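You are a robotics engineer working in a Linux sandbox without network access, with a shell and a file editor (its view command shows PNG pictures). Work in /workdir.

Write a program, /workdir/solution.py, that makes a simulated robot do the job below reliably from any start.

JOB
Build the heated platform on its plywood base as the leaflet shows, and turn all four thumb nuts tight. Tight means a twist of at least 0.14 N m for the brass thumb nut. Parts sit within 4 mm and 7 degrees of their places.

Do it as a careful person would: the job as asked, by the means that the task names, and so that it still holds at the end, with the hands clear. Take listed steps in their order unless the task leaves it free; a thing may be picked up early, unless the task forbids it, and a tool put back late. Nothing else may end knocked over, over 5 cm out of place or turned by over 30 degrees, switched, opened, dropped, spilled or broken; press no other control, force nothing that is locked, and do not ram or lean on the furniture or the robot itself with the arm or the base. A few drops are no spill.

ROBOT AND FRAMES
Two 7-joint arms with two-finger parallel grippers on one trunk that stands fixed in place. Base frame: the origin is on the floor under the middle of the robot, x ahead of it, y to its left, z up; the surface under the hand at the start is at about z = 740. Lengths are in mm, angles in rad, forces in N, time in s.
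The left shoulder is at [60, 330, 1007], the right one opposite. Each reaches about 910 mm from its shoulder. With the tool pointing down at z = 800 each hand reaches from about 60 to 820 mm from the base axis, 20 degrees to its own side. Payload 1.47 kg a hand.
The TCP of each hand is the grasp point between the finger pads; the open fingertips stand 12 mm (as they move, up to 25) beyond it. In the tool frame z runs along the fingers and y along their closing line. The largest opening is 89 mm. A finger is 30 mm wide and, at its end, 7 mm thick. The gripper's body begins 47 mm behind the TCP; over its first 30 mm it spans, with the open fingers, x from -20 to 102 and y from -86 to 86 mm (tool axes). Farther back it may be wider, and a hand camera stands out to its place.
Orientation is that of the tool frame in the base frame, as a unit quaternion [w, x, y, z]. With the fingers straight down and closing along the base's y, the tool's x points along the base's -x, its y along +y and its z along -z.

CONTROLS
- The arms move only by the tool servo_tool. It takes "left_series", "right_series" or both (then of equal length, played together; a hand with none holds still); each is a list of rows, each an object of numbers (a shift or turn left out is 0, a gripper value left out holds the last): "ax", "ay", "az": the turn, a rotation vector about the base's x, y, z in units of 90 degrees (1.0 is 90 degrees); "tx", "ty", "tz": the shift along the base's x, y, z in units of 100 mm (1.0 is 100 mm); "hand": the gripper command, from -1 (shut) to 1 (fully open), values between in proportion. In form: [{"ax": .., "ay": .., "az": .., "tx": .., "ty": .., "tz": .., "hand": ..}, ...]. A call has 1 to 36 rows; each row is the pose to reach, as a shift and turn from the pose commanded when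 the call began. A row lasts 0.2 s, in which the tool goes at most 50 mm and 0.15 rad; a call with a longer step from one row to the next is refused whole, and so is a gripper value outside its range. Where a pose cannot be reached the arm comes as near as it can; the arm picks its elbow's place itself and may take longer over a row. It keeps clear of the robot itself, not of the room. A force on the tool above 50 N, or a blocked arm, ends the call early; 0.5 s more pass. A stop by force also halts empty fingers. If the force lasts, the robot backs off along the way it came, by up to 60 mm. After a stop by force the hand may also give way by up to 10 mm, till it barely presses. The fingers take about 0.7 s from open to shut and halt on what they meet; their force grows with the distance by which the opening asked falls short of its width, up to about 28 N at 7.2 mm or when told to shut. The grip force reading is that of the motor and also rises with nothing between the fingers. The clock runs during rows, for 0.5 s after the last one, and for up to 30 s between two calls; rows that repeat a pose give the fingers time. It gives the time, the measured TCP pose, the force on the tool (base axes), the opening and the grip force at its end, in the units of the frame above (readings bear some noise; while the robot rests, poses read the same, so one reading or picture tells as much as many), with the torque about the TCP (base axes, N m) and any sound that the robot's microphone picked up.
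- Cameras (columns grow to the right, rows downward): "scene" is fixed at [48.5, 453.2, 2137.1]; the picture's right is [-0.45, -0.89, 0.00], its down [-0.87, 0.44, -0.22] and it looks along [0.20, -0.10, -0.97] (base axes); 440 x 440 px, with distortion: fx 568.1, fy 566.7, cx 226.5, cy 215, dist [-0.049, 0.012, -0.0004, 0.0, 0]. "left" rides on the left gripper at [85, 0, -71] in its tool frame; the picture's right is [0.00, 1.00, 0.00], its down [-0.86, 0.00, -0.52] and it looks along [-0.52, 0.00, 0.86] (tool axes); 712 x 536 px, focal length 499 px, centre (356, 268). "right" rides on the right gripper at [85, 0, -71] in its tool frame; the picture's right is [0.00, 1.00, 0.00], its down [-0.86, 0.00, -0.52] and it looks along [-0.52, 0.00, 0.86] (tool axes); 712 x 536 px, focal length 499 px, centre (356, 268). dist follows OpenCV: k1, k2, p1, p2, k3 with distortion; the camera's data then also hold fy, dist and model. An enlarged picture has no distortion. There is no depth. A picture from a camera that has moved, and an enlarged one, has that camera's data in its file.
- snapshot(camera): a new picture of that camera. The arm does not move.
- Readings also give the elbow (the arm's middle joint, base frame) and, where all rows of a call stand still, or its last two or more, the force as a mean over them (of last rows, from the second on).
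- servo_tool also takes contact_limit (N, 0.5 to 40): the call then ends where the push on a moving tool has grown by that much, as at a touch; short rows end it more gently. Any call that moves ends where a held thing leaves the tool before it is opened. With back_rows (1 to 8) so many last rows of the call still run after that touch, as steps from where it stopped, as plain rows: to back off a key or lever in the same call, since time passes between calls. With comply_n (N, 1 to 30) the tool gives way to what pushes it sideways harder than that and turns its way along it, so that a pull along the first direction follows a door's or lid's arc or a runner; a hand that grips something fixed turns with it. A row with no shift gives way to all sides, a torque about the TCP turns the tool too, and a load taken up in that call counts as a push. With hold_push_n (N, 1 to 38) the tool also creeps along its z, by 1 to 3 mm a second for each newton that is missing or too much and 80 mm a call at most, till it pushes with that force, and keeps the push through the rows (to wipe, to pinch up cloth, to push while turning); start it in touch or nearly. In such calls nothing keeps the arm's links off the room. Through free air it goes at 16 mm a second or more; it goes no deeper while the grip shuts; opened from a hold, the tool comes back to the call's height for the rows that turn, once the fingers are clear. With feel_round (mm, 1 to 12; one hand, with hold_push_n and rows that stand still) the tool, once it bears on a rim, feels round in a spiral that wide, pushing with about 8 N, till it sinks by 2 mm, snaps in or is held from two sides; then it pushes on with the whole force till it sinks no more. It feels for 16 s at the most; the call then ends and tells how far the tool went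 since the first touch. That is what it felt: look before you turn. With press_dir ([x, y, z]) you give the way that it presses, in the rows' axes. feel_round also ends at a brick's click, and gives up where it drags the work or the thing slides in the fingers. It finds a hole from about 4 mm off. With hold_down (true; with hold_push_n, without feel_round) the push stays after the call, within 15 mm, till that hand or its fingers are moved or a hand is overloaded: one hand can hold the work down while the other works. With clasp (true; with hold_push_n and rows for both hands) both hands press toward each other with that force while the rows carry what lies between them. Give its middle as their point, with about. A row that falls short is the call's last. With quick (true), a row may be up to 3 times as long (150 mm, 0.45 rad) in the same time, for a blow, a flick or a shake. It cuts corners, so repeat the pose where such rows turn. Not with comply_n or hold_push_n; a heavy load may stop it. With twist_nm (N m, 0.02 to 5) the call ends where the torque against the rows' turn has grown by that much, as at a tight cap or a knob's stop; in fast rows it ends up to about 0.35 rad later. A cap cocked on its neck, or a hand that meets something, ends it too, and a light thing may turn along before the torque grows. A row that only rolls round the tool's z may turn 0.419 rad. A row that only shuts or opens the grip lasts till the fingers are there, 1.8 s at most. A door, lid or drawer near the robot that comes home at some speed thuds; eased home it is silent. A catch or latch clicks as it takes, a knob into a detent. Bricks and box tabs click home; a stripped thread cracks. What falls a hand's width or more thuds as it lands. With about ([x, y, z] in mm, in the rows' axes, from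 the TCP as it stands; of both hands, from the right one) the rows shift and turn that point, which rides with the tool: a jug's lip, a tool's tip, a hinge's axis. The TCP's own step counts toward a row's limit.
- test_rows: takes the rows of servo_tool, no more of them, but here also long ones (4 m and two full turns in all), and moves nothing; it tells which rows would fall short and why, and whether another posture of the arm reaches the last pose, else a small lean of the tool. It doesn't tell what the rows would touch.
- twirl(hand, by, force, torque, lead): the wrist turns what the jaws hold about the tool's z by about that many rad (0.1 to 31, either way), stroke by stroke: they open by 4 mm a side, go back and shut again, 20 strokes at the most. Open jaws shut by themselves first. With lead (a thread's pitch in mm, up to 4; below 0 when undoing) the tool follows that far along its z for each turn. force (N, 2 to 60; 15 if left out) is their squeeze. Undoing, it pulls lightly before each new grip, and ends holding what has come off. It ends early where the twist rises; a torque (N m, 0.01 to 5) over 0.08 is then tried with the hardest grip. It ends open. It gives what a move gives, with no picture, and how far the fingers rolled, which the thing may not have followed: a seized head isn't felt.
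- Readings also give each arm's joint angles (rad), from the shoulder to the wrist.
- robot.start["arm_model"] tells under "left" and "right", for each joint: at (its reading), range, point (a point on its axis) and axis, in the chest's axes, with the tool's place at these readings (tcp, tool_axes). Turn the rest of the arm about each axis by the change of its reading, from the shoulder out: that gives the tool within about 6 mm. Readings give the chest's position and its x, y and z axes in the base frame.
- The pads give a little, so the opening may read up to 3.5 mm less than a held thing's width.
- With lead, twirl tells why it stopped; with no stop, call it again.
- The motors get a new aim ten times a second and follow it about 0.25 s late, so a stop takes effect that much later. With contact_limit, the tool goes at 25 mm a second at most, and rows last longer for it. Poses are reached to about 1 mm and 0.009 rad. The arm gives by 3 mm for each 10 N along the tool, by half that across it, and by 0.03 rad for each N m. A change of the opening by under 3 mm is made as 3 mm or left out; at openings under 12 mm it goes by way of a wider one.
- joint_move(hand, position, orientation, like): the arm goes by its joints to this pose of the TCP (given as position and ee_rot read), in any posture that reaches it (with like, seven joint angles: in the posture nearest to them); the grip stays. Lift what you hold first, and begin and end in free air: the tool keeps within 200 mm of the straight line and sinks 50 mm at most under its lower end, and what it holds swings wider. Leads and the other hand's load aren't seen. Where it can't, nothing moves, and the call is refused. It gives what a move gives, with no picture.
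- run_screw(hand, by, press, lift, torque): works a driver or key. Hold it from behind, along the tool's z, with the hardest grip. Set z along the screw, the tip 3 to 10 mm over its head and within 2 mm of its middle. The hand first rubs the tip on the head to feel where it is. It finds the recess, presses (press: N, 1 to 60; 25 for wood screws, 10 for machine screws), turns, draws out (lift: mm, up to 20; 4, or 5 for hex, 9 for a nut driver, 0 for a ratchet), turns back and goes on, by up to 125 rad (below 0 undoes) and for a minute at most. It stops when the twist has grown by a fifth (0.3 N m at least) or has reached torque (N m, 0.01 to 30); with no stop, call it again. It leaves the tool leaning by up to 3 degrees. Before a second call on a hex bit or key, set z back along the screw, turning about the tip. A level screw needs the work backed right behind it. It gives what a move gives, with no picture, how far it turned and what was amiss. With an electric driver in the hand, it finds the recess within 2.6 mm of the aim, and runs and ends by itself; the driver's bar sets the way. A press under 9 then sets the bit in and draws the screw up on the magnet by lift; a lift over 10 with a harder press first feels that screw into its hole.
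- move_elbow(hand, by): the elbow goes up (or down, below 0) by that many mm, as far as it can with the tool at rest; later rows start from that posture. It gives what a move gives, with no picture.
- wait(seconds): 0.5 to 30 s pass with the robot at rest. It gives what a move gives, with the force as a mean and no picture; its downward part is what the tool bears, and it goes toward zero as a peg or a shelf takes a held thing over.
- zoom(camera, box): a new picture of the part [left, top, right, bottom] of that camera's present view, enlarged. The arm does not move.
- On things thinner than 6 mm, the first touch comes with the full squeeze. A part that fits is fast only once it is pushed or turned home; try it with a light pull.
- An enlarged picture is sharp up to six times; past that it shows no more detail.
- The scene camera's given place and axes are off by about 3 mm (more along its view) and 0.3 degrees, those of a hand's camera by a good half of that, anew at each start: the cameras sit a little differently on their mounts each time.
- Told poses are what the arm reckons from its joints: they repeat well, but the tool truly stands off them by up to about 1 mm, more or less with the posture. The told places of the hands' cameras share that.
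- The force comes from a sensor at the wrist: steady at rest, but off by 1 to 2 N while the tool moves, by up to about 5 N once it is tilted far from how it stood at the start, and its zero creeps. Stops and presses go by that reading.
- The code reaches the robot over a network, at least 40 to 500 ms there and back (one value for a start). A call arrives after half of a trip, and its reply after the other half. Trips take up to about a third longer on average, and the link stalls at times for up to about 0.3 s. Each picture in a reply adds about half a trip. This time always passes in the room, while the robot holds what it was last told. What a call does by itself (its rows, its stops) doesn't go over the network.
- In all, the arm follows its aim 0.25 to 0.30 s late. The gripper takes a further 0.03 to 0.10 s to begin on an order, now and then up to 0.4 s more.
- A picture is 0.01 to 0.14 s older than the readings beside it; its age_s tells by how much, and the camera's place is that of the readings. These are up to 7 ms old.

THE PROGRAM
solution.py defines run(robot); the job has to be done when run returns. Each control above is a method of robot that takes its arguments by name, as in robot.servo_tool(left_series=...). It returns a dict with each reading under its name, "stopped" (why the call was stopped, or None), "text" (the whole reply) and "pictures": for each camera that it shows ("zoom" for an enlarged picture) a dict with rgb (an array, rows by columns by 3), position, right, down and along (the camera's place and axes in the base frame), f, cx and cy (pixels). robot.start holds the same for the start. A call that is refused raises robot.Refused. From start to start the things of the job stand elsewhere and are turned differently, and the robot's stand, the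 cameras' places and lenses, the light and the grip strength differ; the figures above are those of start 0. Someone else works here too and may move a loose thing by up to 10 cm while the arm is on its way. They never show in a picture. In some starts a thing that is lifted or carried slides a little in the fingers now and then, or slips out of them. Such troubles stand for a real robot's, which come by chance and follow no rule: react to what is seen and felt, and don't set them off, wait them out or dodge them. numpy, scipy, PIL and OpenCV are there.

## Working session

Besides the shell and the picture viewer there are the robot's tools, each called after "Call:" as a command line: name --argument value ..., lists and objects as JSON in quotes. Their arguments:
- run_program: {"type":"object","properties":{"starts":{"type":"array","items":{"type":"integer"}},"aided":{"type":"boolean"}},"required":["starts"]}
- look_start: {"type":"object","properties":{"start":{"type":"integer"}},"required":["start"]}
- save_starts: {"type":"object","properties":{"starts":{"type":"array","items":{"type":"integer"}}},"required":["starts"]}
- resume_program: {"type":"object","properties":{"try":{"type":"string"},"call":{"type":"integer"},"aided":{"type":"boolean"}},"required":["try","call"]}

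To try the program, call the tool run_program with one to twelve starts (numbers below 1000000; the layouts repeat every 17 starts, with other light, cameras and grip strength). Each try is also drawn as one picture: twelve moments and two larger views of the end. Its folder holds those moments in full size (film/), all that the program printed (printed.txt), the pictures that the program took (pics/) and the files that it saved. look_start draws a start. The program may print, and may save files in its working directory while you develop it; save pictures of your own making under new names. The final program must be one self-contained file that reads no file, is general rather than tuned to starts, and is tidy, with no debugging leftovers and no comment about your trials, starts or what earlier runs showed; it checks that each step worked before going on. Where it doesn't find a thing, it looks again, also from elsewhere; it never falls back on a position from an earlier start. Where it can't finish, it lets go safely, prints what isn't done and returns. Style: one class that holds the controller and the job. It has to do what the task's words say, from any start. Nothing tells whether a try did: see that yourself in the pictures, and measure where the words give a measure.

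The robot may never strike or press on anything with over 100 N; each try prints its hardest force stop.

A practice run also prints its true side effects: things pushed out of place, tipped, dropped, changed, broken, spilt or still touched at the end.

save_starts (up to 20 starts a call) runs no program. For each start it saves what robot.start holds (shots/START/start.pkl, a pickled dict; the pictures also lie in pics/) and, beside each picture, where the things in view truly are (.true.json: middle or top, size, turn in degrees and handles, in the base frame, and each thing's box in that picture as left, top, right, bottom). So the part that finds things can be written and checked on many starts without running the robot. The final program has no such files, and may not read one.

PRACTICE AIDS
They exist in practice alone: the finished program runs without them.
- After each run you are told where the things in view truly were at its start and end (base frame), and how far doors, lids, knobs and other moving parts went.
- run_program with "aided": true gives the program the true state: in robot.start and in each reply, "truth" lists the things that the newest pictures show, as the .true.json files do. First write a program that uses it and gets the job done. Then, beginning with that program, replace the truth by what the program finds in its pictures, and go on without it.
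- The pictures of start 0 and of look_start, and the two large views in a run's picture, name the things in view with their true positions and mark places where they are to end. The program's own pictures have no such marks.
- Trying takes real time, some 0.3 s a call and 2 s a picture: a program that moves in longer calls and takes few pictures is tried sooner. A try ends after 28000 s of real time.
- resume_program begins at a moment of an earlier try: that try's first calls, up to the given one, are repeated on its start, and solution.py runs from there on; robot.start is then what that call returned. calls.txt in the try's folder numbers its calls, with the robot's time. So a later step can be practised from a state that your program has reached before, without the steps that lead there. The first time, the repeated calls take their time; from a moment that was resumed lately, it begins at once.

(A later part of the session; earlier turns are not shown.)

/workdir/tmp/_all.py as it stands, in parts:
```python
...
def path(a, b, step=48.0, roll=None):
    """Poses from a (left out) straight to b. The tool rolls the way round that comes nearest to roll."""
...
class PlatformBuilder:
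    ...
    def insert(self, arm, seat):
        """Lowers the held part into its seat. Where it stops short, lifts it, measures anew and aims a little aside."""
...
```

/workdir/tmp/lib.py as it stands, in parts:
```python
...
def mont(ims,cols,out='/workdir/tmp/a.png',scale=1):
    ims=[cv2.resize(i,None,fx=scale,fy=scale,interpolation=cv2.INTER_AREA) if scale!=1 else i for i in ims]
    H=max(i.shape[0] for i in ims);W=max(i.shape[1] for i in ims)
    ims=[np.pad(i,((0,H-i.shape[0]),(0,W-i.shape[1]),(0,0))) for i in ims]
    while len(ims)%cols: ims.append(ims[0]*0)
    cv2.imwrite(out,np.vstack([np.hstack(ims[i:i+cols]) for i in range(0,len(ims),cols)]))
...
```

```bash
cd /workdir; python3 - <<'E'
import sys; sys.path.insert(0,'tmp')
from lib import *
ims=[cv2.imread(f'runs/014_start33/v/{n}') for n in ('210.jpg','214.jpg','310.png','324.png','364.png','370.jpg','374.png','378.png','377.png')]
mont(ims,3,scale=.75)
E
grep -h -A1 "l twirl\|r twirl" runs/014*/log.txt | grep -v '^--' | sed -E 's/ +/ /g; s/\{.*\}//; s/the twist at the wrist rose to the torque asked for/TORQ/g' | paste - - | cut -c1-150; grep -h -B1 "twirl {'by': 31" runs/014*/log.txt | grep "9r\|10r" | cut -c1-150
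```

```text
[270 570s] l twirl  61.8s -> [667.9 308.2 828.3] F [-0.2 -0.7 0.6] T [ 0.1 -0.02 0. ] o 33.7 0.0 	[270 570s] TEXT fingers rolled: 18.675 | strokes: 7
[271 640s] l twirl  69.9s -> [668.5 308.1 829.1] F [-0.3 -0.4 0.5] T [ 0.07 -0.05 0.01] o 33.1 0.1 	[271 640s] TEXT fingers rolled: 18.675 | strokes: 
[272 642s] l twirl  2.9s -> [669.5 308.2 831.3] F [-0.1 -0.7 0. ] T [ 0.1 -0.02 0.01] o 0.0 21.0 the grip shut on nothing	[272 642s] TEXT fingers roll
[279 676s] l twirl  23.0s -> [668. 307.6 824.2] F [-0.5 -0.6 0.6] T [ 0.1 -0.07 0.01] o 32.4 0.1 TORQ	[279 676s] TEXT fingers rolled: 1.012 | strokes:
[280 688s] l twirl  12.0s -> [668.3 307.7 824.4] F [-0.3 -0.4 0.3] T [ 0.06 -0.06 0. ] o 32.0 0.0 	[280 688s] TEXT fingers rolled: -3.019 | strokes: 2
[287 713s] l twirl  15.6s -> [668.4 307.4 823.8] F [-0.5 -0.7 0.5] T [ 0.11 -0.07 0.01] o 32.0 0.0 TORQ	[287 713s] TEXT fingers rolled: 2.793 | stroke
[288 725s] l twirl  12.6s -> [668.6 307.5 823.6] F [-0.5 -1. 0.2] T [ 0.15 -0.07 0. ] o 33.1 0.0 TORQ	[288 725s] TEXT fingers rolled: -0.017 | strokes
[295 747s] l twirl  11.7s -> [667.9 306.7 822. ] F [-0.2 -0.7 0.4] T [ 0.1 -0.02 0.01] o 32.4 0.1 TORQ	[295 747s] TEXT fingers rolled: 0.017 | strokes
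[300 562s] l twirl  59.3s -> [668.6 207.6 823.9] F [ 0. -0.1 -0.7] T [ 0.01 0. -0.01] o 32.3 0.1 	[300 562s] TEXT fingers rolled: 17.279 | strokes: 7
[301 630s] l twirl  67.8s -> [668.3 207.6 822.8] F [-0.1 0.4 -0.3] T [-0.06 -0.02 -0.02] o 31.9 0.0 	[301 630s] TEXT fingers rolled: 18.85 | strokes: 
[302 652s] l twirl  22.1s -> [668.4 207.3 822.5] F [ 0.1 0.1 -0.6] T [-0.01 -0.01 -0.02] o 32.8 0.1 TORQ	[302 652s] TEXT fingers rolled: 1.518 | strok
[283 606s] l twirl  59.9s -> [569.3 305.9 826.1] F [-0.1 -0.1 0.6] T [ 0.03 -0.04 0.01] o 31.9 0.0 	[283 606s] TEXT fingers rolled: 16.93 | strokes: 6
[284 676s] l twirl  69.3s -> [569. 306.6 824.7] F [-0.1 0.1 0.8] T [ 0. -0.03 0. ] o 31.9 0.0 	[284 676s] TEXT fingers rolled: 18.85 | strokes: 7
[285 706s] l twirl  31.0s -> [569.6 306.9 824.2] F [0.1 0. 0.7] T [ 0.01 -0.03 0. ] o 31.9 0.1 TORQ	[285 706s] TEXT fingers rolled: 2.321 | strokes: 4
[396 758s] l twirl  60.0s -> [619.6 306.7 827. ] F [ 0.2 -0.6 -0.5] T [ 0.1 0.03 -0.02] o 32.5 0.0 	[396 758s] TEXT fingers rolled: 17.104 | strokes: 
[397 818s] l twirl  59.8s -> [619.7 306.9 826.1] F [ 0.4 -1.1 -0.4] T [ 0.17 0.06 -0.03] o 33.2 0.1 	[397 818s] TEXT fingers rolled: 15.708 | strokes:
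[398 852s] l twirl  34.0s -> [619.2 306.9 825.8] F [ 0.2 -1.2 -0.6] T [ 0.18 0.02 -0.02] o 32.8 0.2 TORQ	[398 852s] TEXT fingers rolled: 4.922 | strok
[269 508s]      l 9r [  0.68  -0.17 -39.28] h9.00 {'contact_limit': 7} 5.4s -> [669.8 308.4 827.1] F [ 0.  -0.6  0.4] T [ 0.09 -0.01  0.  ] o 31.7 0.0
[278 653s]      l 10r [ -2.5   -0.18 -43.92] h9.00 {'contact_limit': 7} 7.0s -> [666.8 308.3 823.7] F [-0.3 -0.6  0.5] T [ 0.09 -0.04  0.01] o 32.0 0.
[286 697s]      l 9r [ -0.54   0.34 -40.02] h9.00 {'contact_limit': 7} 5.2s -> [666.6 307.8 823.3] F [-0.5 -0.9  0.3] T [ 0.13 -0.07  0.  ] o 32.0 0.0
[294 735s]      l 10r [  1.2   -0.78 -42.24] h9.00 {'contact_limit': 7} 5.7s -> [667.6 307.  821.6] F [-0.3 -0.9  0.5] T [ 0.13 -0.04  0.01] o 33.1 0.
[299 503s]      l 9r [  0.21  -0.02 -40.95] h9.00 {'contact_limit': 7} 4.5s -> [668.5 206.2 826.1] F [ 0.   0.3 -0.2] T [-0.04 -0.01 -0.02] o 32.3 0.0
[282 546s]      l 9r [ -0.34  -0.24 -39.1 ] h9.00 {'contact_limit': 7} 5.5s -> [569.9 306.3 826.2] F [ 0.  -0.1  0.5] T [ 0.03 -0.02  0.02] o 32.5 0.0
[395 698s]      l 9r [ -0.28  -0.25 -39.64] h9.00 {'contact_limit': 7} 4.6s -> [619.1 306.9 826.8] F [ 0.  -0.8 -0.2] T [ 0.12  0.   -0.03] o 32.5 0.1
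```

View /workdir/tmp/a.png

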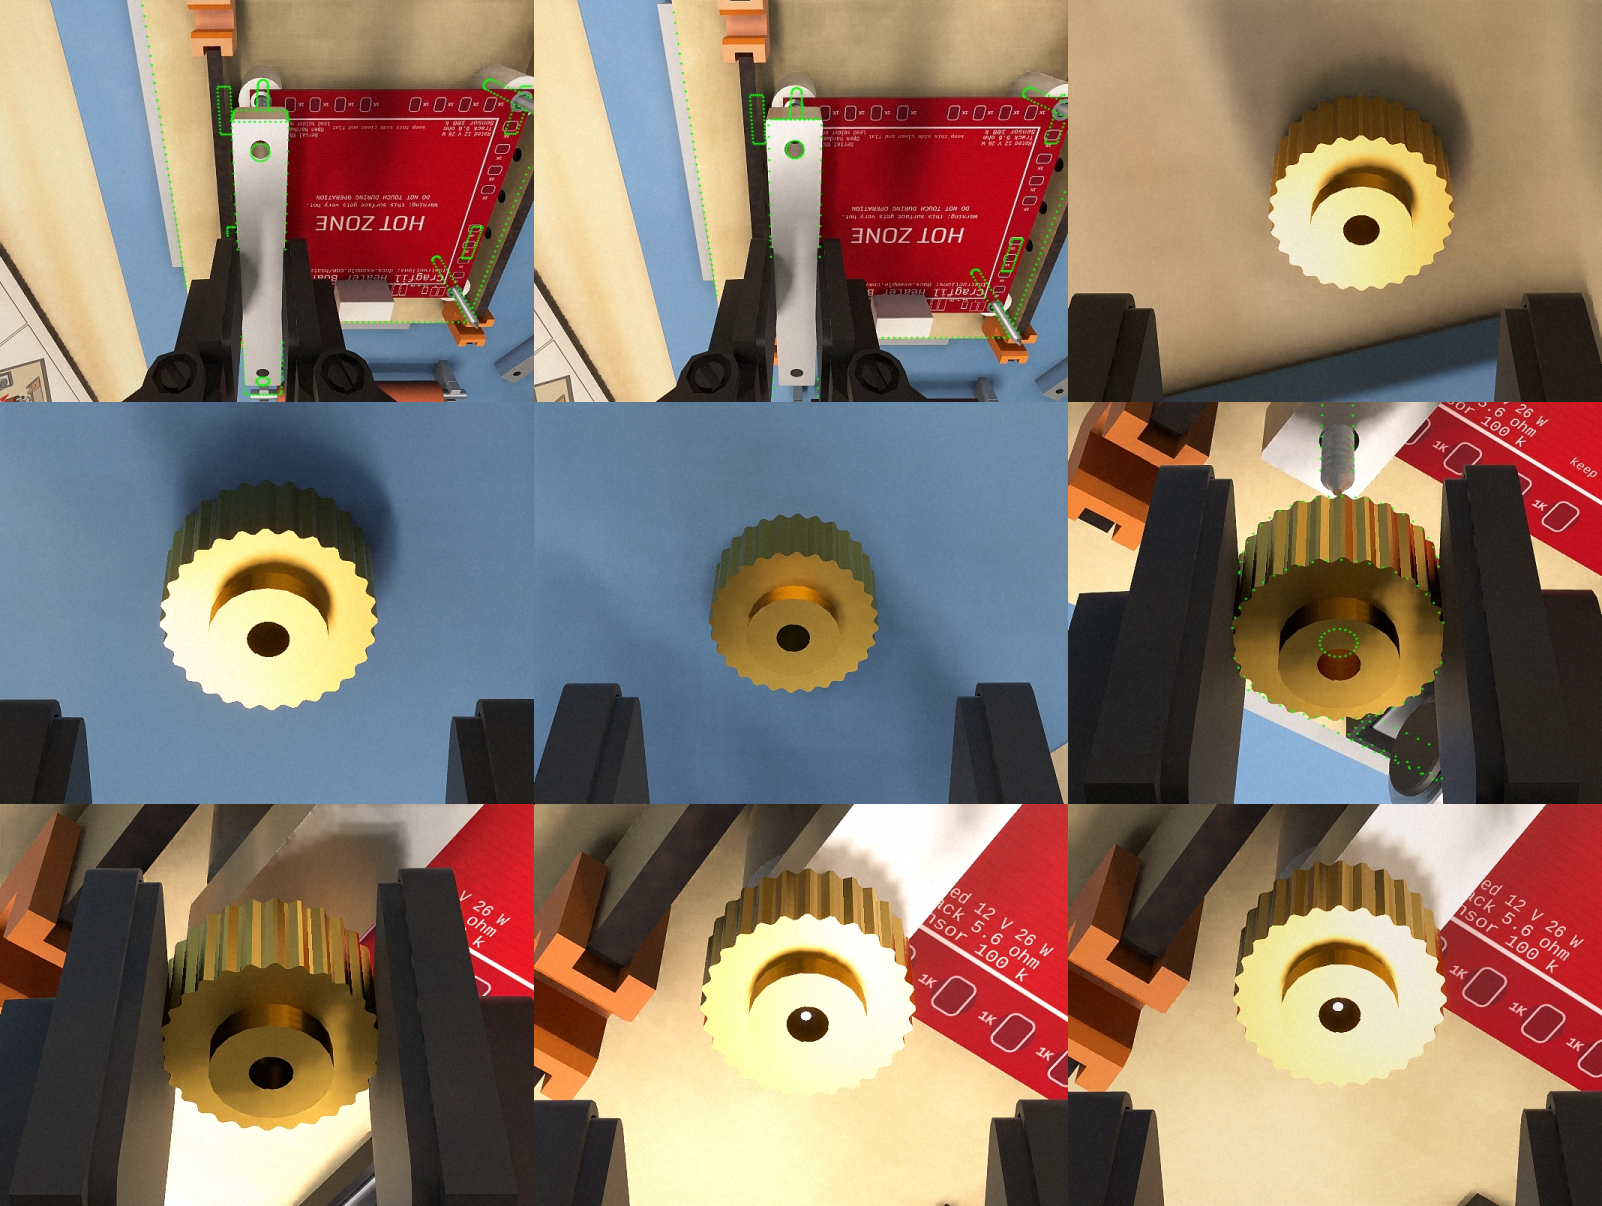

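```bash
cd /workdir; ls; wc -l src/*.py; cat src/a_geom.py src/b_hand.py src/b_parts.py
```

```text
__pycache__
lg
mk
pics
runs
shots
solution.py
src
start0
tmp
  255 src/a_geom.py
   44 src/b_hand.py
  128 src/b_parts.py
  169 src/c_view.py
   74 src/d_kin.py
  203 src/e_find.py
  130 src/e_plan.py
  175 src/f_arm.py
  164 src/g_world.py
   85 src/h_handle.py
  278 src/i_hands.py
    4 src/z_job.py
 1709 total
"""Builds the heated platform on its plywood base, in the order of the leaflet.

Every part has a small solid model. The hand cameras find and measure parts by fitting these models to the edges in
their pictures, and a planner picks grasps that are within reach and clear of everything else. Lengths are in mm,
angles in rad, and poses are 4 x 4 matrices.
"""
import functools
import itertools
from types import SimpleNamespace as Record

import cv2
import numpy as np
from scipy.spatial.transform import Rotation

X, Y, Z = AXES = np.eye(3)
PI = np.pi


# ------------------------------------------------------------------------------------------------------------ poses

def pose(at=(0, 0, 0), turn=(0, 0, 0)):
    """A pose from a position and a rotation vector or matrix."""
    out = np.eye(4)
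    turn = np.asarray(turn, float)
    out[:3, :3] = turn if turn.ndim == 2 else cv2.Rodrigues(turn)[0]
    out[:3, 3] = at
    return out


def spin(axis, angle):
    return pose(turn=axis * angle)


def inv(p):
    return pose(-p[:3, :3].T @ p[:3, 3], p[:3, :3].T)


def apply(p, points):
    return np.asarray(points, float) @ p[:3, :3].T + p[:3, 3]


def shifted(p, by):
    return pose(p[:3, 3] + by, p[:3, :3])


def turned(p, by):
    """The pose turned about its own origin by a rotation vector in base axes."""
    return pose(p[:3, 3], pose(turn=by)[:3, :3] @ p[:3, :3])


def turn_between(a, b):
    """The rotation vector, in base axes, that turns pose a into pose b."""
    return Rotation.from_matrix(b[:3, :3] @ a[:3, :3].T).as_rotvec()


def norm(v, axis=None):
    return np.linalg.norm(v, axis=axis)


def unit(v):
    return v / (np.linalg.norm(v, axis=-1, keepdims=True) + 1e-12)


def turned_about(p, point, by):
    """The pose turned about a point by a rotation vector, both in base axes."""
    return pose(point, by) @ shifted(p, -point)


def swing(a, b):
    """The shortest rotation vector that turns direction a into direction b."""
    return unit(np.cross(a, b)) * np.arctan2(norm(np.cross(a, b)), a @ b)


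def gap(a, b):
    """Distance and angle between two poses."""
    return norm(a[:3, 3] - b[:3, 3]), norm(turn_between(a, b))


def spaced(low, high, step):
    """Evenly spaced values from low to high, at most step apart."""
    return np.linspace(low, high, int(np.ceil((high - low) / step - 1e-9)) + 1)


def lattice(xs, ys, zs):
    return np.stack(np.meshgrid(xs, ys, zs, indexing="ij"), -1).reshape(-1, 3).astype(float)


# ----------------------------------------------------------------------------------------------------------- shapes
# A shape holds boxes and rods (cylinders) for its bulk, and points along the edges that show in a picture.

def shape_of(boxes=(), rods=(), outlines=(), points=np.zeros((0, 3)), tangents=np.zeros((0, 3))):
    return Record(boxes=list(boxes), rods=list(rods), outlines=list(outlines), points=points, tangents=tangents,
                  cells=None, skins={})


def join(*shapes):
    return shape_of([b for s in shapes for b in s.boxes], [r for s in shapes for r in s.rods],
                    [r for s in shapes for r in s.outlines], np.vstack([s.points for s in shapes]),
                    np.vstack([s.tangents for s in shapes]))


def moved(shape, by):
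    rods, outlines = ([(axis, centre + by, *size) for axis, centre, *size in r] for r in (shape.rods, shape.outlines))
    return shape_of([(centre + by, half) for centre, half in shape.boxes], rods, outlines, shape.points + by, shape.tangents)


def line(a, b):
    a, b = np.array(a, float), np.array(b, float)
    n = int(np.clip(norm(b - a) / 0.8, 1, 8 + norm(b - a) / 4))
    return shape_of(points=a + np.outer((np.arange(n) + 0.5) / n, b - a), tangents=np.tile(unit(b - a), (n, 1)))


def loop(corners, axis, level):
    """A closed outline square to an axis; corners holds the other two coordinates."""
    corners = np.insert(np.array(corners, float), axis, level, axis=1)
    return join(*map(line, corners, np.roll(corners, -1, 0)))


def oblong(x, y):
    return [(x[0], y[0]), (x[1], y[0]), (x[1], y[1]), (x[0], y[1])]


def prism(corners, axis, span):
    """The edges of an outline that is drawn out along an axis."""
    sides = [line(*(np.insert(np.array(c, float), axis, level) for level in span)) for c in corners]
    return join(*sides, *(loop(corners, axis, level) for level in span))


def ring(axis, centre, radius, level):
    angles = np.linspace(0, 2 * PI, int(16 + 3.1 * radius), endpoint=False)
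    rim = np.c_[np.cos(angles), np.sin(angles)]
    return shape_of(points=np.insert(centre + radius * rim, axis, level, axis=1),
                    tangents=np.insert(rim[:, ::-1] * [-1, 1], axis, 0, axis=1))


def box(x, y, z):
    low, high = np.sort([x, y, z]).T.astype(float)
    return shape_of(boxes=[((low + high) / 2, (high - low) / 2)])


def brick(x, y, z):
    return join(box(x, y, z), prism(oblong(x, y), 2, z))


def rod(axis, centre, radius, span, outline=True):
    bulk = [(axis, np.insert(np.array(centre, float), axis, np.mean(span)), radius, abs(span[1] - span[0]) / 2)]
    return shape_of(rods=bulk, outlines=bulk if outline else ())


def drum(axis, centre, radius, span):
    return join(rod(axis, centre, radius, span), *(ring(axis, centre, radius, level) for level in span))


def rounded_box(x, y, z, radius):
    outer = np.array([x, y, z], float)
    inner, parts = outer + [radius, -radius], []
    for axis in range(3):
        parts.append(box(*np.where(AXES[axis][:, None], outer, inner)))
        parts += [rod(axis, centre, radius, inner[axis]) for centre in itertools.product(*np.delete(inner, axis, 0))]
    return join(*parts)


def all_edges(shape, eye):
    """Edge points and tangents, with the outlines that the rods have from eye; all in the shape's frame."""
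    points, tangents = [shape.points], [shape.tangents]
    for axis, centre, radius, half in shape.outlines:
        along, u, v = AXES[axis], AXES[axis - 2], AXES[axis - 1]
        a, b = (eye - centre) @ u, (eye - centre) @ v
        if np.hypot(a, b) > 1.5 * radius:
            count = int(4.5 + half / 1.7)
            levels = np.outer(np.arange(1, count + 1) * 2 * half / (count + 1) - half, along)
            for side in (-1, 1):
                angle = np.arctan2(b, a) + side * np.arccos(radius / np.hypot(a, b))
                points.append(centre + radius * (np.cos(angle) * u + np.sin(angle) * v) + levels)
                tangents.append(along + 0 * levels)
    return np.concatenate(points), np.concatenate(tangents)


def edges_in_sight(shape, eye, most=9999):
    points, tangents = (values[::1 + len(values) // most] for values in all_edges(shape, eye))
    seen = ~hides(shape, eye, points, -0.12) & (np.abs(np.sum(unit(eye - points) * tangents, 1)) < 0.97)
    return points[seen], tangents[seen]


def cells_of(shape):
    """Centres and half sizes (3 x n x 1) of the boxes and then of the rods, and which axes of each rod are round."""
    if shape.cells is None:
        rounds = np.array([1 - np.eye(3)[axis] for axis, *_ in shape.rods]).reshape(-1, 3)
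        cells = shape.boxes + [(centre, np.where(r, radius, half)) for r, (_, centre, radius, half) in zip(rounds, shape.rods)]
        centres, halves = (np.array(values).T[..., None] for values in zip(*cells))
        low, high = (centres - halves).min(1), (centres + halves).max(1)
        shape.cells = centres, halves, rounds.T[..., None], (low + high) / 2, (high - low) / 2
    return shape.cells


def hides(shape, eye, points, grow):
    """Which sight lines from the points to eye pass through the shape's bulk, grown by so much."""
    def passage(offset, half, way):
        middle, reach = offset / way, (half + grow) / np.abs(way)
        return np.maximum((middle - reach).max(0), 0), np.minimum((middle + reach).min(0), 1)
    centres, halves, rounds, centre, half = cells_of(shape)
    points = np.ascontiguousarray(points.T)
    rays = eye[:, None] - points + 1e-9
    hidden = np.less(*passage(centre - points, half, rays))
    if hidden.any():
        offsets, rays, rods = centres - points[:, None, hidden], rays[:, None, hidden], slice(len(shape.boxes), None)
        enter, leave = passage(offsets, halves, rays)
        if shape.rods:
            a, b = np.sum(rounds * rays ** 2, 0), np.sum(rounds * rays * offsets[:, rods], 0)
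            c = np.sum(rounds * (offsets[:, rods] ** 2 - (halves[:, rods] + grow) ** 2 / 2), 0)
            root = np.sqrt(np.maximum(b ** 2 - a * c, 0))
            enter[rods], leave[rods] = np.maximum(enter[rods], (b - root) / a), np.minimum(leave[rods], (b + root) / a)
        hidden[hidden] = (enter < leave).any(0)
    return hidden


def distance(shape, points):
    """Signed distance of the points from the shape's bulk."""
    centres, halves, rounds, _, _ = cells_of(shape)
    offsets, rods = np.abs(np.ascontiguousarray(points.T)[:, None] - centres), slice(len(shape.boxes), None)
    excess = offsets - halves
    radial = np.sqrt(np.sum(rounds * offsets[:, rods] ** 2, 0)) - halves[:, rods]
    excess[:, rods] = np.where(rounds, np.where(radial > 0, radial * 0.7071, radial), excess[:, rods])
    return (np.sqrt(np.sum(np.maximum(excess, 0) ** 2, 0)) + np.minimum(excess.max(0), 0)).min(0)


def skin(shape, step):
    """Points spread over the surface of the shape's bulk."""
    if step not in shape.skins:
        points = []
        for centre, half in shape.boxes:
            grid = lattice(*(spaced(-h, h, step) for h in half))
            points.append(centre + grid[np.isclose(np.abs(grid), half).any(1)])
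        for axis, centre, radius, half in shape.rods:
            angles = np.linspace(0, 2 * PI, 4 * int(np.ceil(PI * radius / step / 2)), endpoint=False)
            rim = radius * np.c_[np.cos(angles), np.sin(angles)]
            for level in spaced(-half, half, step):
                points.append(centre + np.insert(rim, axis, level, axis=1))
            for level, part in itertools.product((-half, half), (0.35, 0.7)):
                points.append(centre + np.insert(rim[::2] * part, axis, level, axis=1))
        shape.skins[step] = np.vstack(points)
    return shape.skins[step]


def extent_of(shape):
    """The corners of the box round the shape's bulk."""
    *_, centre, half = cells_of(shape)
    return centre.T + half.T * lattice(*[(-1, 1)] * 3)


def corner_sets(shape):
    """For each box and rod, points whose hull covers it."""
    signs = lattice(*[(-1, 1)] * 3)
    return ([centre + half * signs for centre, half in shape.boxes]
            + [skin(shape_of(rods=[r]), max(r[3], r[2]) / 2.5) for r in shape.rods])


# ---------------------------------------------------------------------------------------------------------- gripper

FULL_OPENING, PAD_HALF = 88.8, 14.57
STEEPEST = np.radians(63)
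DOWN = spin(Y, PI)
CAMERA = pose((85, 0, -70), np.array([[0, 1, 0], [-0.856, 0, -0.517], [-0.517, 0, 0.856]]).T)


def tip_at(opening):
    """How far the fingertips stand beyond the TCP; the fingers swing on links."""
    return np.sqrt(53 ** 2 - (opening / 2 - 9.7) ** 2) - 27.8


def pad_end(opening):
    return tip_at(opening) - 1.24


@functools.lru_cache(64)
def fingers(opening):
    """Both fingers, each a pad on a plate with a spine, in the tool frame."""
    parts, tip = [], tip_at(opening)
    layers = ((PAD_HALF, pad_end(opening), 2.75, 0, 1.5), (16.05, tip, 4.22, 1.5, 6.84), (7.76, tip - 10, 2.4, 6.84, 14.04))
    for side, (half, end, corner, inner, outer) in itertools.product((-1, 1), layers):
        y = side * (opening / 2 + inner), side * (opening / 2 + outer)
        parts += [box((-half, half), y, (tip - 40, end - corner)), box((corner - half, half - corner), y, (0, end)),
                  rod(1, (half - corner, end - corner), corner, y)]
        if inner:
            parts.append(line((half, y[1], end - corner - 1), (half, y[1], end - corner - 21)))
        else:
            parts += [line((-half, y[0], end - corner - 1), (-half, y[0], end - corner - 21)),
                      line((corner + 1 - half, y[0], end), (corner + 21 - half, y[0], end))]
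    return join(*parts)


@functools.lru_cache(64)
def knuckles(opening):
    return join(*(box((-11, 11), (side * opening / 2, side * (opening / 2 + 29)), (-47, tip_at(opening) - 35))
                  for side in (-1, 1)))


WRIST = join(box((-26, 26), (-66, 66), (-100, -47)), rod(2, (0, 0), 44, (-170, -75)), box((-60, 0), (-24, 24), (-125, -80)),
             box((20, 112), (-24, 24), (-110, -56)), rod(2, (0, 0), 56, (-290, -170)))


# ------------------------------------------------------------------------------------------------------------ parts

SIDES = (-1, 1)
TABLE, MAT_TOP = 740.0, 750.0
MAT_HALF = np.array([150, 390])
MAT = join(box((-150, 150), (-390, 390), (-10, 0)), loop(oblong((-150, 150), (-390, 390)), 2, 0))
LEAFLET = join(box((0, 4), (-213, 213), (0, 305)), loop(oblong((-213, 213), (0, 305)), 0, 0))
LEAFLET_ROOM = box((-5, 9), (-219, 219), (-3, 311))
LEAFLET_LEAN = np.radians(31)
STUDS = [(46 * sx, 46 * sy) for sy in (1, -1) for sx in SIDES]
STUD_TOP = 45.0
BOARD = join(box((-95, 122), (-76, 90), (-9, 0)), loop(oblong((-95, 122), (-76, 90)), 2, 0),
             *(loop(oblong((24.75 * sx, 45.25 * sx), (59.35 * sy, 64.65 * sy)), 2, 0) for sx in SIDES for sy in SIDES))
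CUT_FACES = join(*(box((24.75 * sx, 45.25 * sx), (59.35 * sy, 64.65 * sy), (0, 0)) for sx in SIDES for sy in SIDES),
                 *(box((x, x), (-76, 90), (-9, 0)) for x in (-95, 122)), *(box((-95, 122), (y, y), (-9, 0)) for y in (-76, 90)))
FENCES = join(box((-55, 78), (-82.5, -76), (-9, -3)), box((-55, 78), (90, 96.5), (-9, -3)),
              box((-101.5, -95), (-43, 56), (-9, -3)), box((122, 128.5), (-43, 56), (-9, -3)))


def base_fittings():
    """The studs and the motor's pocket. The base's frame lies on the board, midway between the studs."""
    def rim(out):
        return oblong((88.6 - out, 114.6 + out), (8.45 - out, 67.55 + out))
    parts = [loop(rim(0), 2, 0), loop(rim(2.9), 2, 0), loop(rim(2.9), 2, 5), loop(rim(1.7), 2, 5)]
    parts += [box(x, (5.55, 70.45), (0, 4.8)) for x in ((85.7, 88.6), (114.6, 117.5))]
    parts += [box((85.7, 117.5), y, (0, 4.8)) for y in ((5.55, 8.45), (67.55, 70.45))]
    for stud in STUDS:
        parts += [rod(2, stud, 2, (0, 42.5)), rod(2, stud, 0.8, (42.5, STUD_TOP), False), ring(2, stud, 2, 0)]
    return join(*parts)


def wall_shape():
    half = [(25, 0), (25, -7.7), (25.8, -8.5), (44.2, -8.5), (45, -7.7), (45, 0), (84, 0), (84, 24), (80.8, 24),
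            (79.3, 22.5), (79.3, 9), (64.7, 9), (64.7, 22.5), (63.2, 24)]
    y = (-2.5, 2.5)
    parts = [prism(half + [(-x, z) for x, z in half[::-1]], 1, y), box((-84, 84), y, (0, 9)),
             box((-64.5, 64.5), y, (0, 24))]
    parts += [box((s * a, s * b), y, z) for s in SIDES for a, b, z in ((25.3, 44.7, (-8.5, 0)), (79.5, 84, (0, 24)))]
    return join(*parts, *(ring(1, (x, 12), 2.8, level) for x in (-20, 0, 20) for level in y))


def block_shape():
    top = [(4.8, -6.5), (10, -6.5), (10, -2.85), (7, -2.85), (7, 2.85), (10, 2.85), (10, 6.5), (4.8, 6.5)]
    parts = [box((-7, 7), (-6.5, 6.5), (-7, 0))]
    for sx in SIDES:
        parts += [loop([(sx * x, y) for x, y in top], 2, 11), box((3.3 * sx, 7 * sx), (-6.5, 6.5), (-7, 9)),
                  box((4.8 * sx, 7 * sx), (-6.5, 6.5), (9, 11))]
        parts += [line((sx * x, -y, z), (sx * x, y, z)) for x, y, z in ((3.3, 6.5, 9), (3.3, 6.5, 0), (7, 2.85, -7))]
        for sy in SIDES:
            runs = [[(0, 6.5, 0), (3.3, 6.5, 0), (3.3, 6.5, 9), (4.8, 6.5, 11)], [(7, 2.85, -7), (7, 2.85, 11)],
                    [(9, 2.85, -11), (9, 6.5, -11)]]
            runs += [[(0, y, -11), (9, y, -11), (10, y, -9.8), (10, y, 11)] for y in (2.85, 6.5)]
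            for run in runs:
                run = np.array(run) * [sx, sy, 1]
                parts += map(line, run, run[1:])
            parts += [box((4.8 * sx, 10 * sx), (2.85 * sy, 6.5 * sy), (-9.8, 11)),
                      box((0, 9 * sx), (2.85 * sy, 6.5 * sy), (-11, 0))]
    return join(*parts)


def bored(shape, holes, radius, levels):
    return join(shape, *(ring(2, hole, radius, level) for hole in holes for level in levels))


def grip(axis, width, x, y, z):
    """A place to hold a part: the closing axis, the width, and the points midway between the pads that touch."""
    return Record(axis=AXES[axis], width=width, points=lattice(*(spaced(*span, 1.5) for span in (x, y, z))))


def kind_of(name, shape, grips, entry, twins=(), lying=(), stand=None, axis=None, red=False):
    """A kind of part, upright in its own frame.

    entry is how far above its seat it first meets the rest of the work. twins are turns that leave it the same, lying
    those into its other ways to rest, leaning those from which it falls upright. stand is what it is laid out on, and axis the one that it is round about.
    """
    points = skin(shape, 2.0)
    middle = (points.min(0) + points.max(0)) / 2
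    return Record(name=name, shape=shape, grips=grips, entry=entry, twins=[np.eye(4), *twins], rests=[np.eye(4), *lying],
                  leaning=[], stand=stand, axis=axis, red=red, points=points, middle=middle, radius=norm(points - middle, 1).max())


ABOUT_FACE, OVERTURNED, ON_FACE, ON_SIDE = spin(Z, PI), spin(X, PI), spin(X, PI / 2), spin(Y, PI / 2)
FLAT, O = (0, 0), (0, 0)
RUBBER = join(drum(1, O, 8, (-53.5, 53.5)), drum(1, O, 3, (-71, -53.5)))
CRADLES = join(*(brick((3.7 * sx, 9 * sx), (59 * sy, 65 * sy), (-18.7, 3.1)) for sx in SIDES for sy in SIDES))

SPACER = kind_of("spacer", bored(drum(2, O, 8, (-11, 11)), [O], 2.3, (-11, 11)),
                 [grip(0, 16, FLAT, FLAT, (-11, 11)), grip(2, 22, (-5.6, 5.6), (-5.6, 5.6), FLAT)], 45,
                 [OVERTURNED], [ON_FACE], axis=Z)
NUT = kind_of("thumb nut", bored(join(drum(2, O, 10.8, (-5, 5)), drum(2, O, 5.5, (-8, -5))), [O], 1.9, (-8, 5)),
              [grip(0, 22, FLAT, FLAT, (-5, 5)), grip(2, 13, (-3.9, 3.9), (-3.9, 3.9), (-1.5, -1.5))], 7.2,
              lying=[ON_FACE, OVERTURNED], axis=Z)
WALL = kind_of("wall", wall_shape(), [grip(1, 5, (-62, 62), FLAT, (1, 24)), grip(2, 24, (-23, 23), (-2.5, 2.5), (12, 12))],
               8.5, [ABOUT_FACE], [ON_FACE], brick((-54.6, 54.6), (-10, 10), (-9.7, -0.2)))
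BLOCK = kind_of("bearing block", block_shape(),
                [grip(1, 13, (-10, 10), FLAT, (-11, 11)), grip(0, 20, FLAT, (-6.5, 6.5), (-10, 11))], 19,
                [ABOUT_FACE], [ON_FACE, ON_SIDE, OVERTURNED], red=True)
MOTOR = kind_of("motor", join(brick((-12.6, 12.6), (-28.6, 28.6), (0, 3.6)), rounded_box((-12.25, 12.25), (0, 27.8), (3.6, 30), 2),
                              drum(1, (0, 17), 10.95, (-26.8, 0)), drum(1, (0, 17), 7.7, (-29, -26.8)),
                              rod(1, (0, 17), 2.4, (27.8, 44)), drum(1, (0, 17), 11.8, (36.1, 41.9))),
                [grip(0, 24.5, FLAT, (2, 26), (6, 28)), grip(1, 73, (-1.8, 1.8), (7.5, 7.5), (15.2, 18.8))], 5,
                lying=[ON_SIDE, inv(ON_SIDE), OVERTURNED])
HEATER = kind_of("heater", join(bored(bored(brick((-50, 50), (-50, 50), (0, 1.6)), STUDS, 2.4, [1.6]), STUDS, 3.86, [1.6]),
                                brick((-50, -38), (-12, 12), (1.6, 15.8))),
                 [grip(0, 12, (-44, -44), (-12, 12), (2, 15.5)), grip(1, 24, (-50, -38), FLAT, (2, 15.5))], 23,
                 stand=box((-35, 35), (-35, 35), (-9.7, 0)), red=True)
BAR = kind_of("clamp bar", bored(brick((-54, 54), (-7, 7), (-5, 5)), [(-46, 0), (46, 0)], 2.4, (-5, 5)),
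              [grip(1, 14, (-54, 54), FLAT, (-5, 5)), grip(2, 10, (-54, 54), (-7, 7), FLAT)], 21.4,
              [ABOUT_FACE, OVERTURNED, ABOUT_FACE @ OVERTURNED], [ON_FACE])
GEARED = kind_of("geared roller", join(RUBBER, rod(1, O, 3, (53.5, 74)), drum(1, O, 17, (74, 80))),
                 [grip(0, 16, FLAT, (-50, 50), FLAT)], 11, stand=CRADLES, axis=Y, red=True)
IDLER = kind_of("idler roller", join(RUBBER, drum(1, O, 3, (53.5, 71))), [grip(0, 16, FLAT, (-50, 50), FLAT)], 11,
                [ABOUT_FACE], stand=CRADLES, axis=Y, red=True)
GEARED.rests = [spin(X, 0.07)]
NUT.leaning = [spin(X, PI / 6), spin(X, PI / 4)]
THREAD, PITCH, TWIST = 4.2, 0.7, 0.2   # how far above its seat a nut meets the thread; the twist asked for, in N m
NUT_DEPTH = 20.7                       # from the TCP to the middle of a nut that is being turned
FITTINGS = base_fittings()
BASE = join(BOARD, FITTINGS, FENCES)

# The leaflet's steps: each kind with its seats in the base's frame.
STEPS = [(SPACER, [(*stud, 11) for stud in STUDS]), (WALL, [(0, 62, 0), (0, -62, 0)]),
         (BLOCK, [(72 * sx, 62 * sy, 16) for sy in (1, -1) for sx in SIDES]), (MOTOR, [(101.6, 38, 0)]),
         (HEATER, [(0, 0, 22)]), (BAR, [(0, 46, 28.6), (0, -46, 28.6)]), (NUT, [(*stud, 41.6) for stud in STUDS]),
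         (GEARED, [(72, 0, 19)]), (IDLER, [(-72, 0, 19)])]
BIG_FIRST = [HEATER, WALL, GEARED, IDLER, BAR, MOTOR, BLOCK, NUT, SPACER]
```

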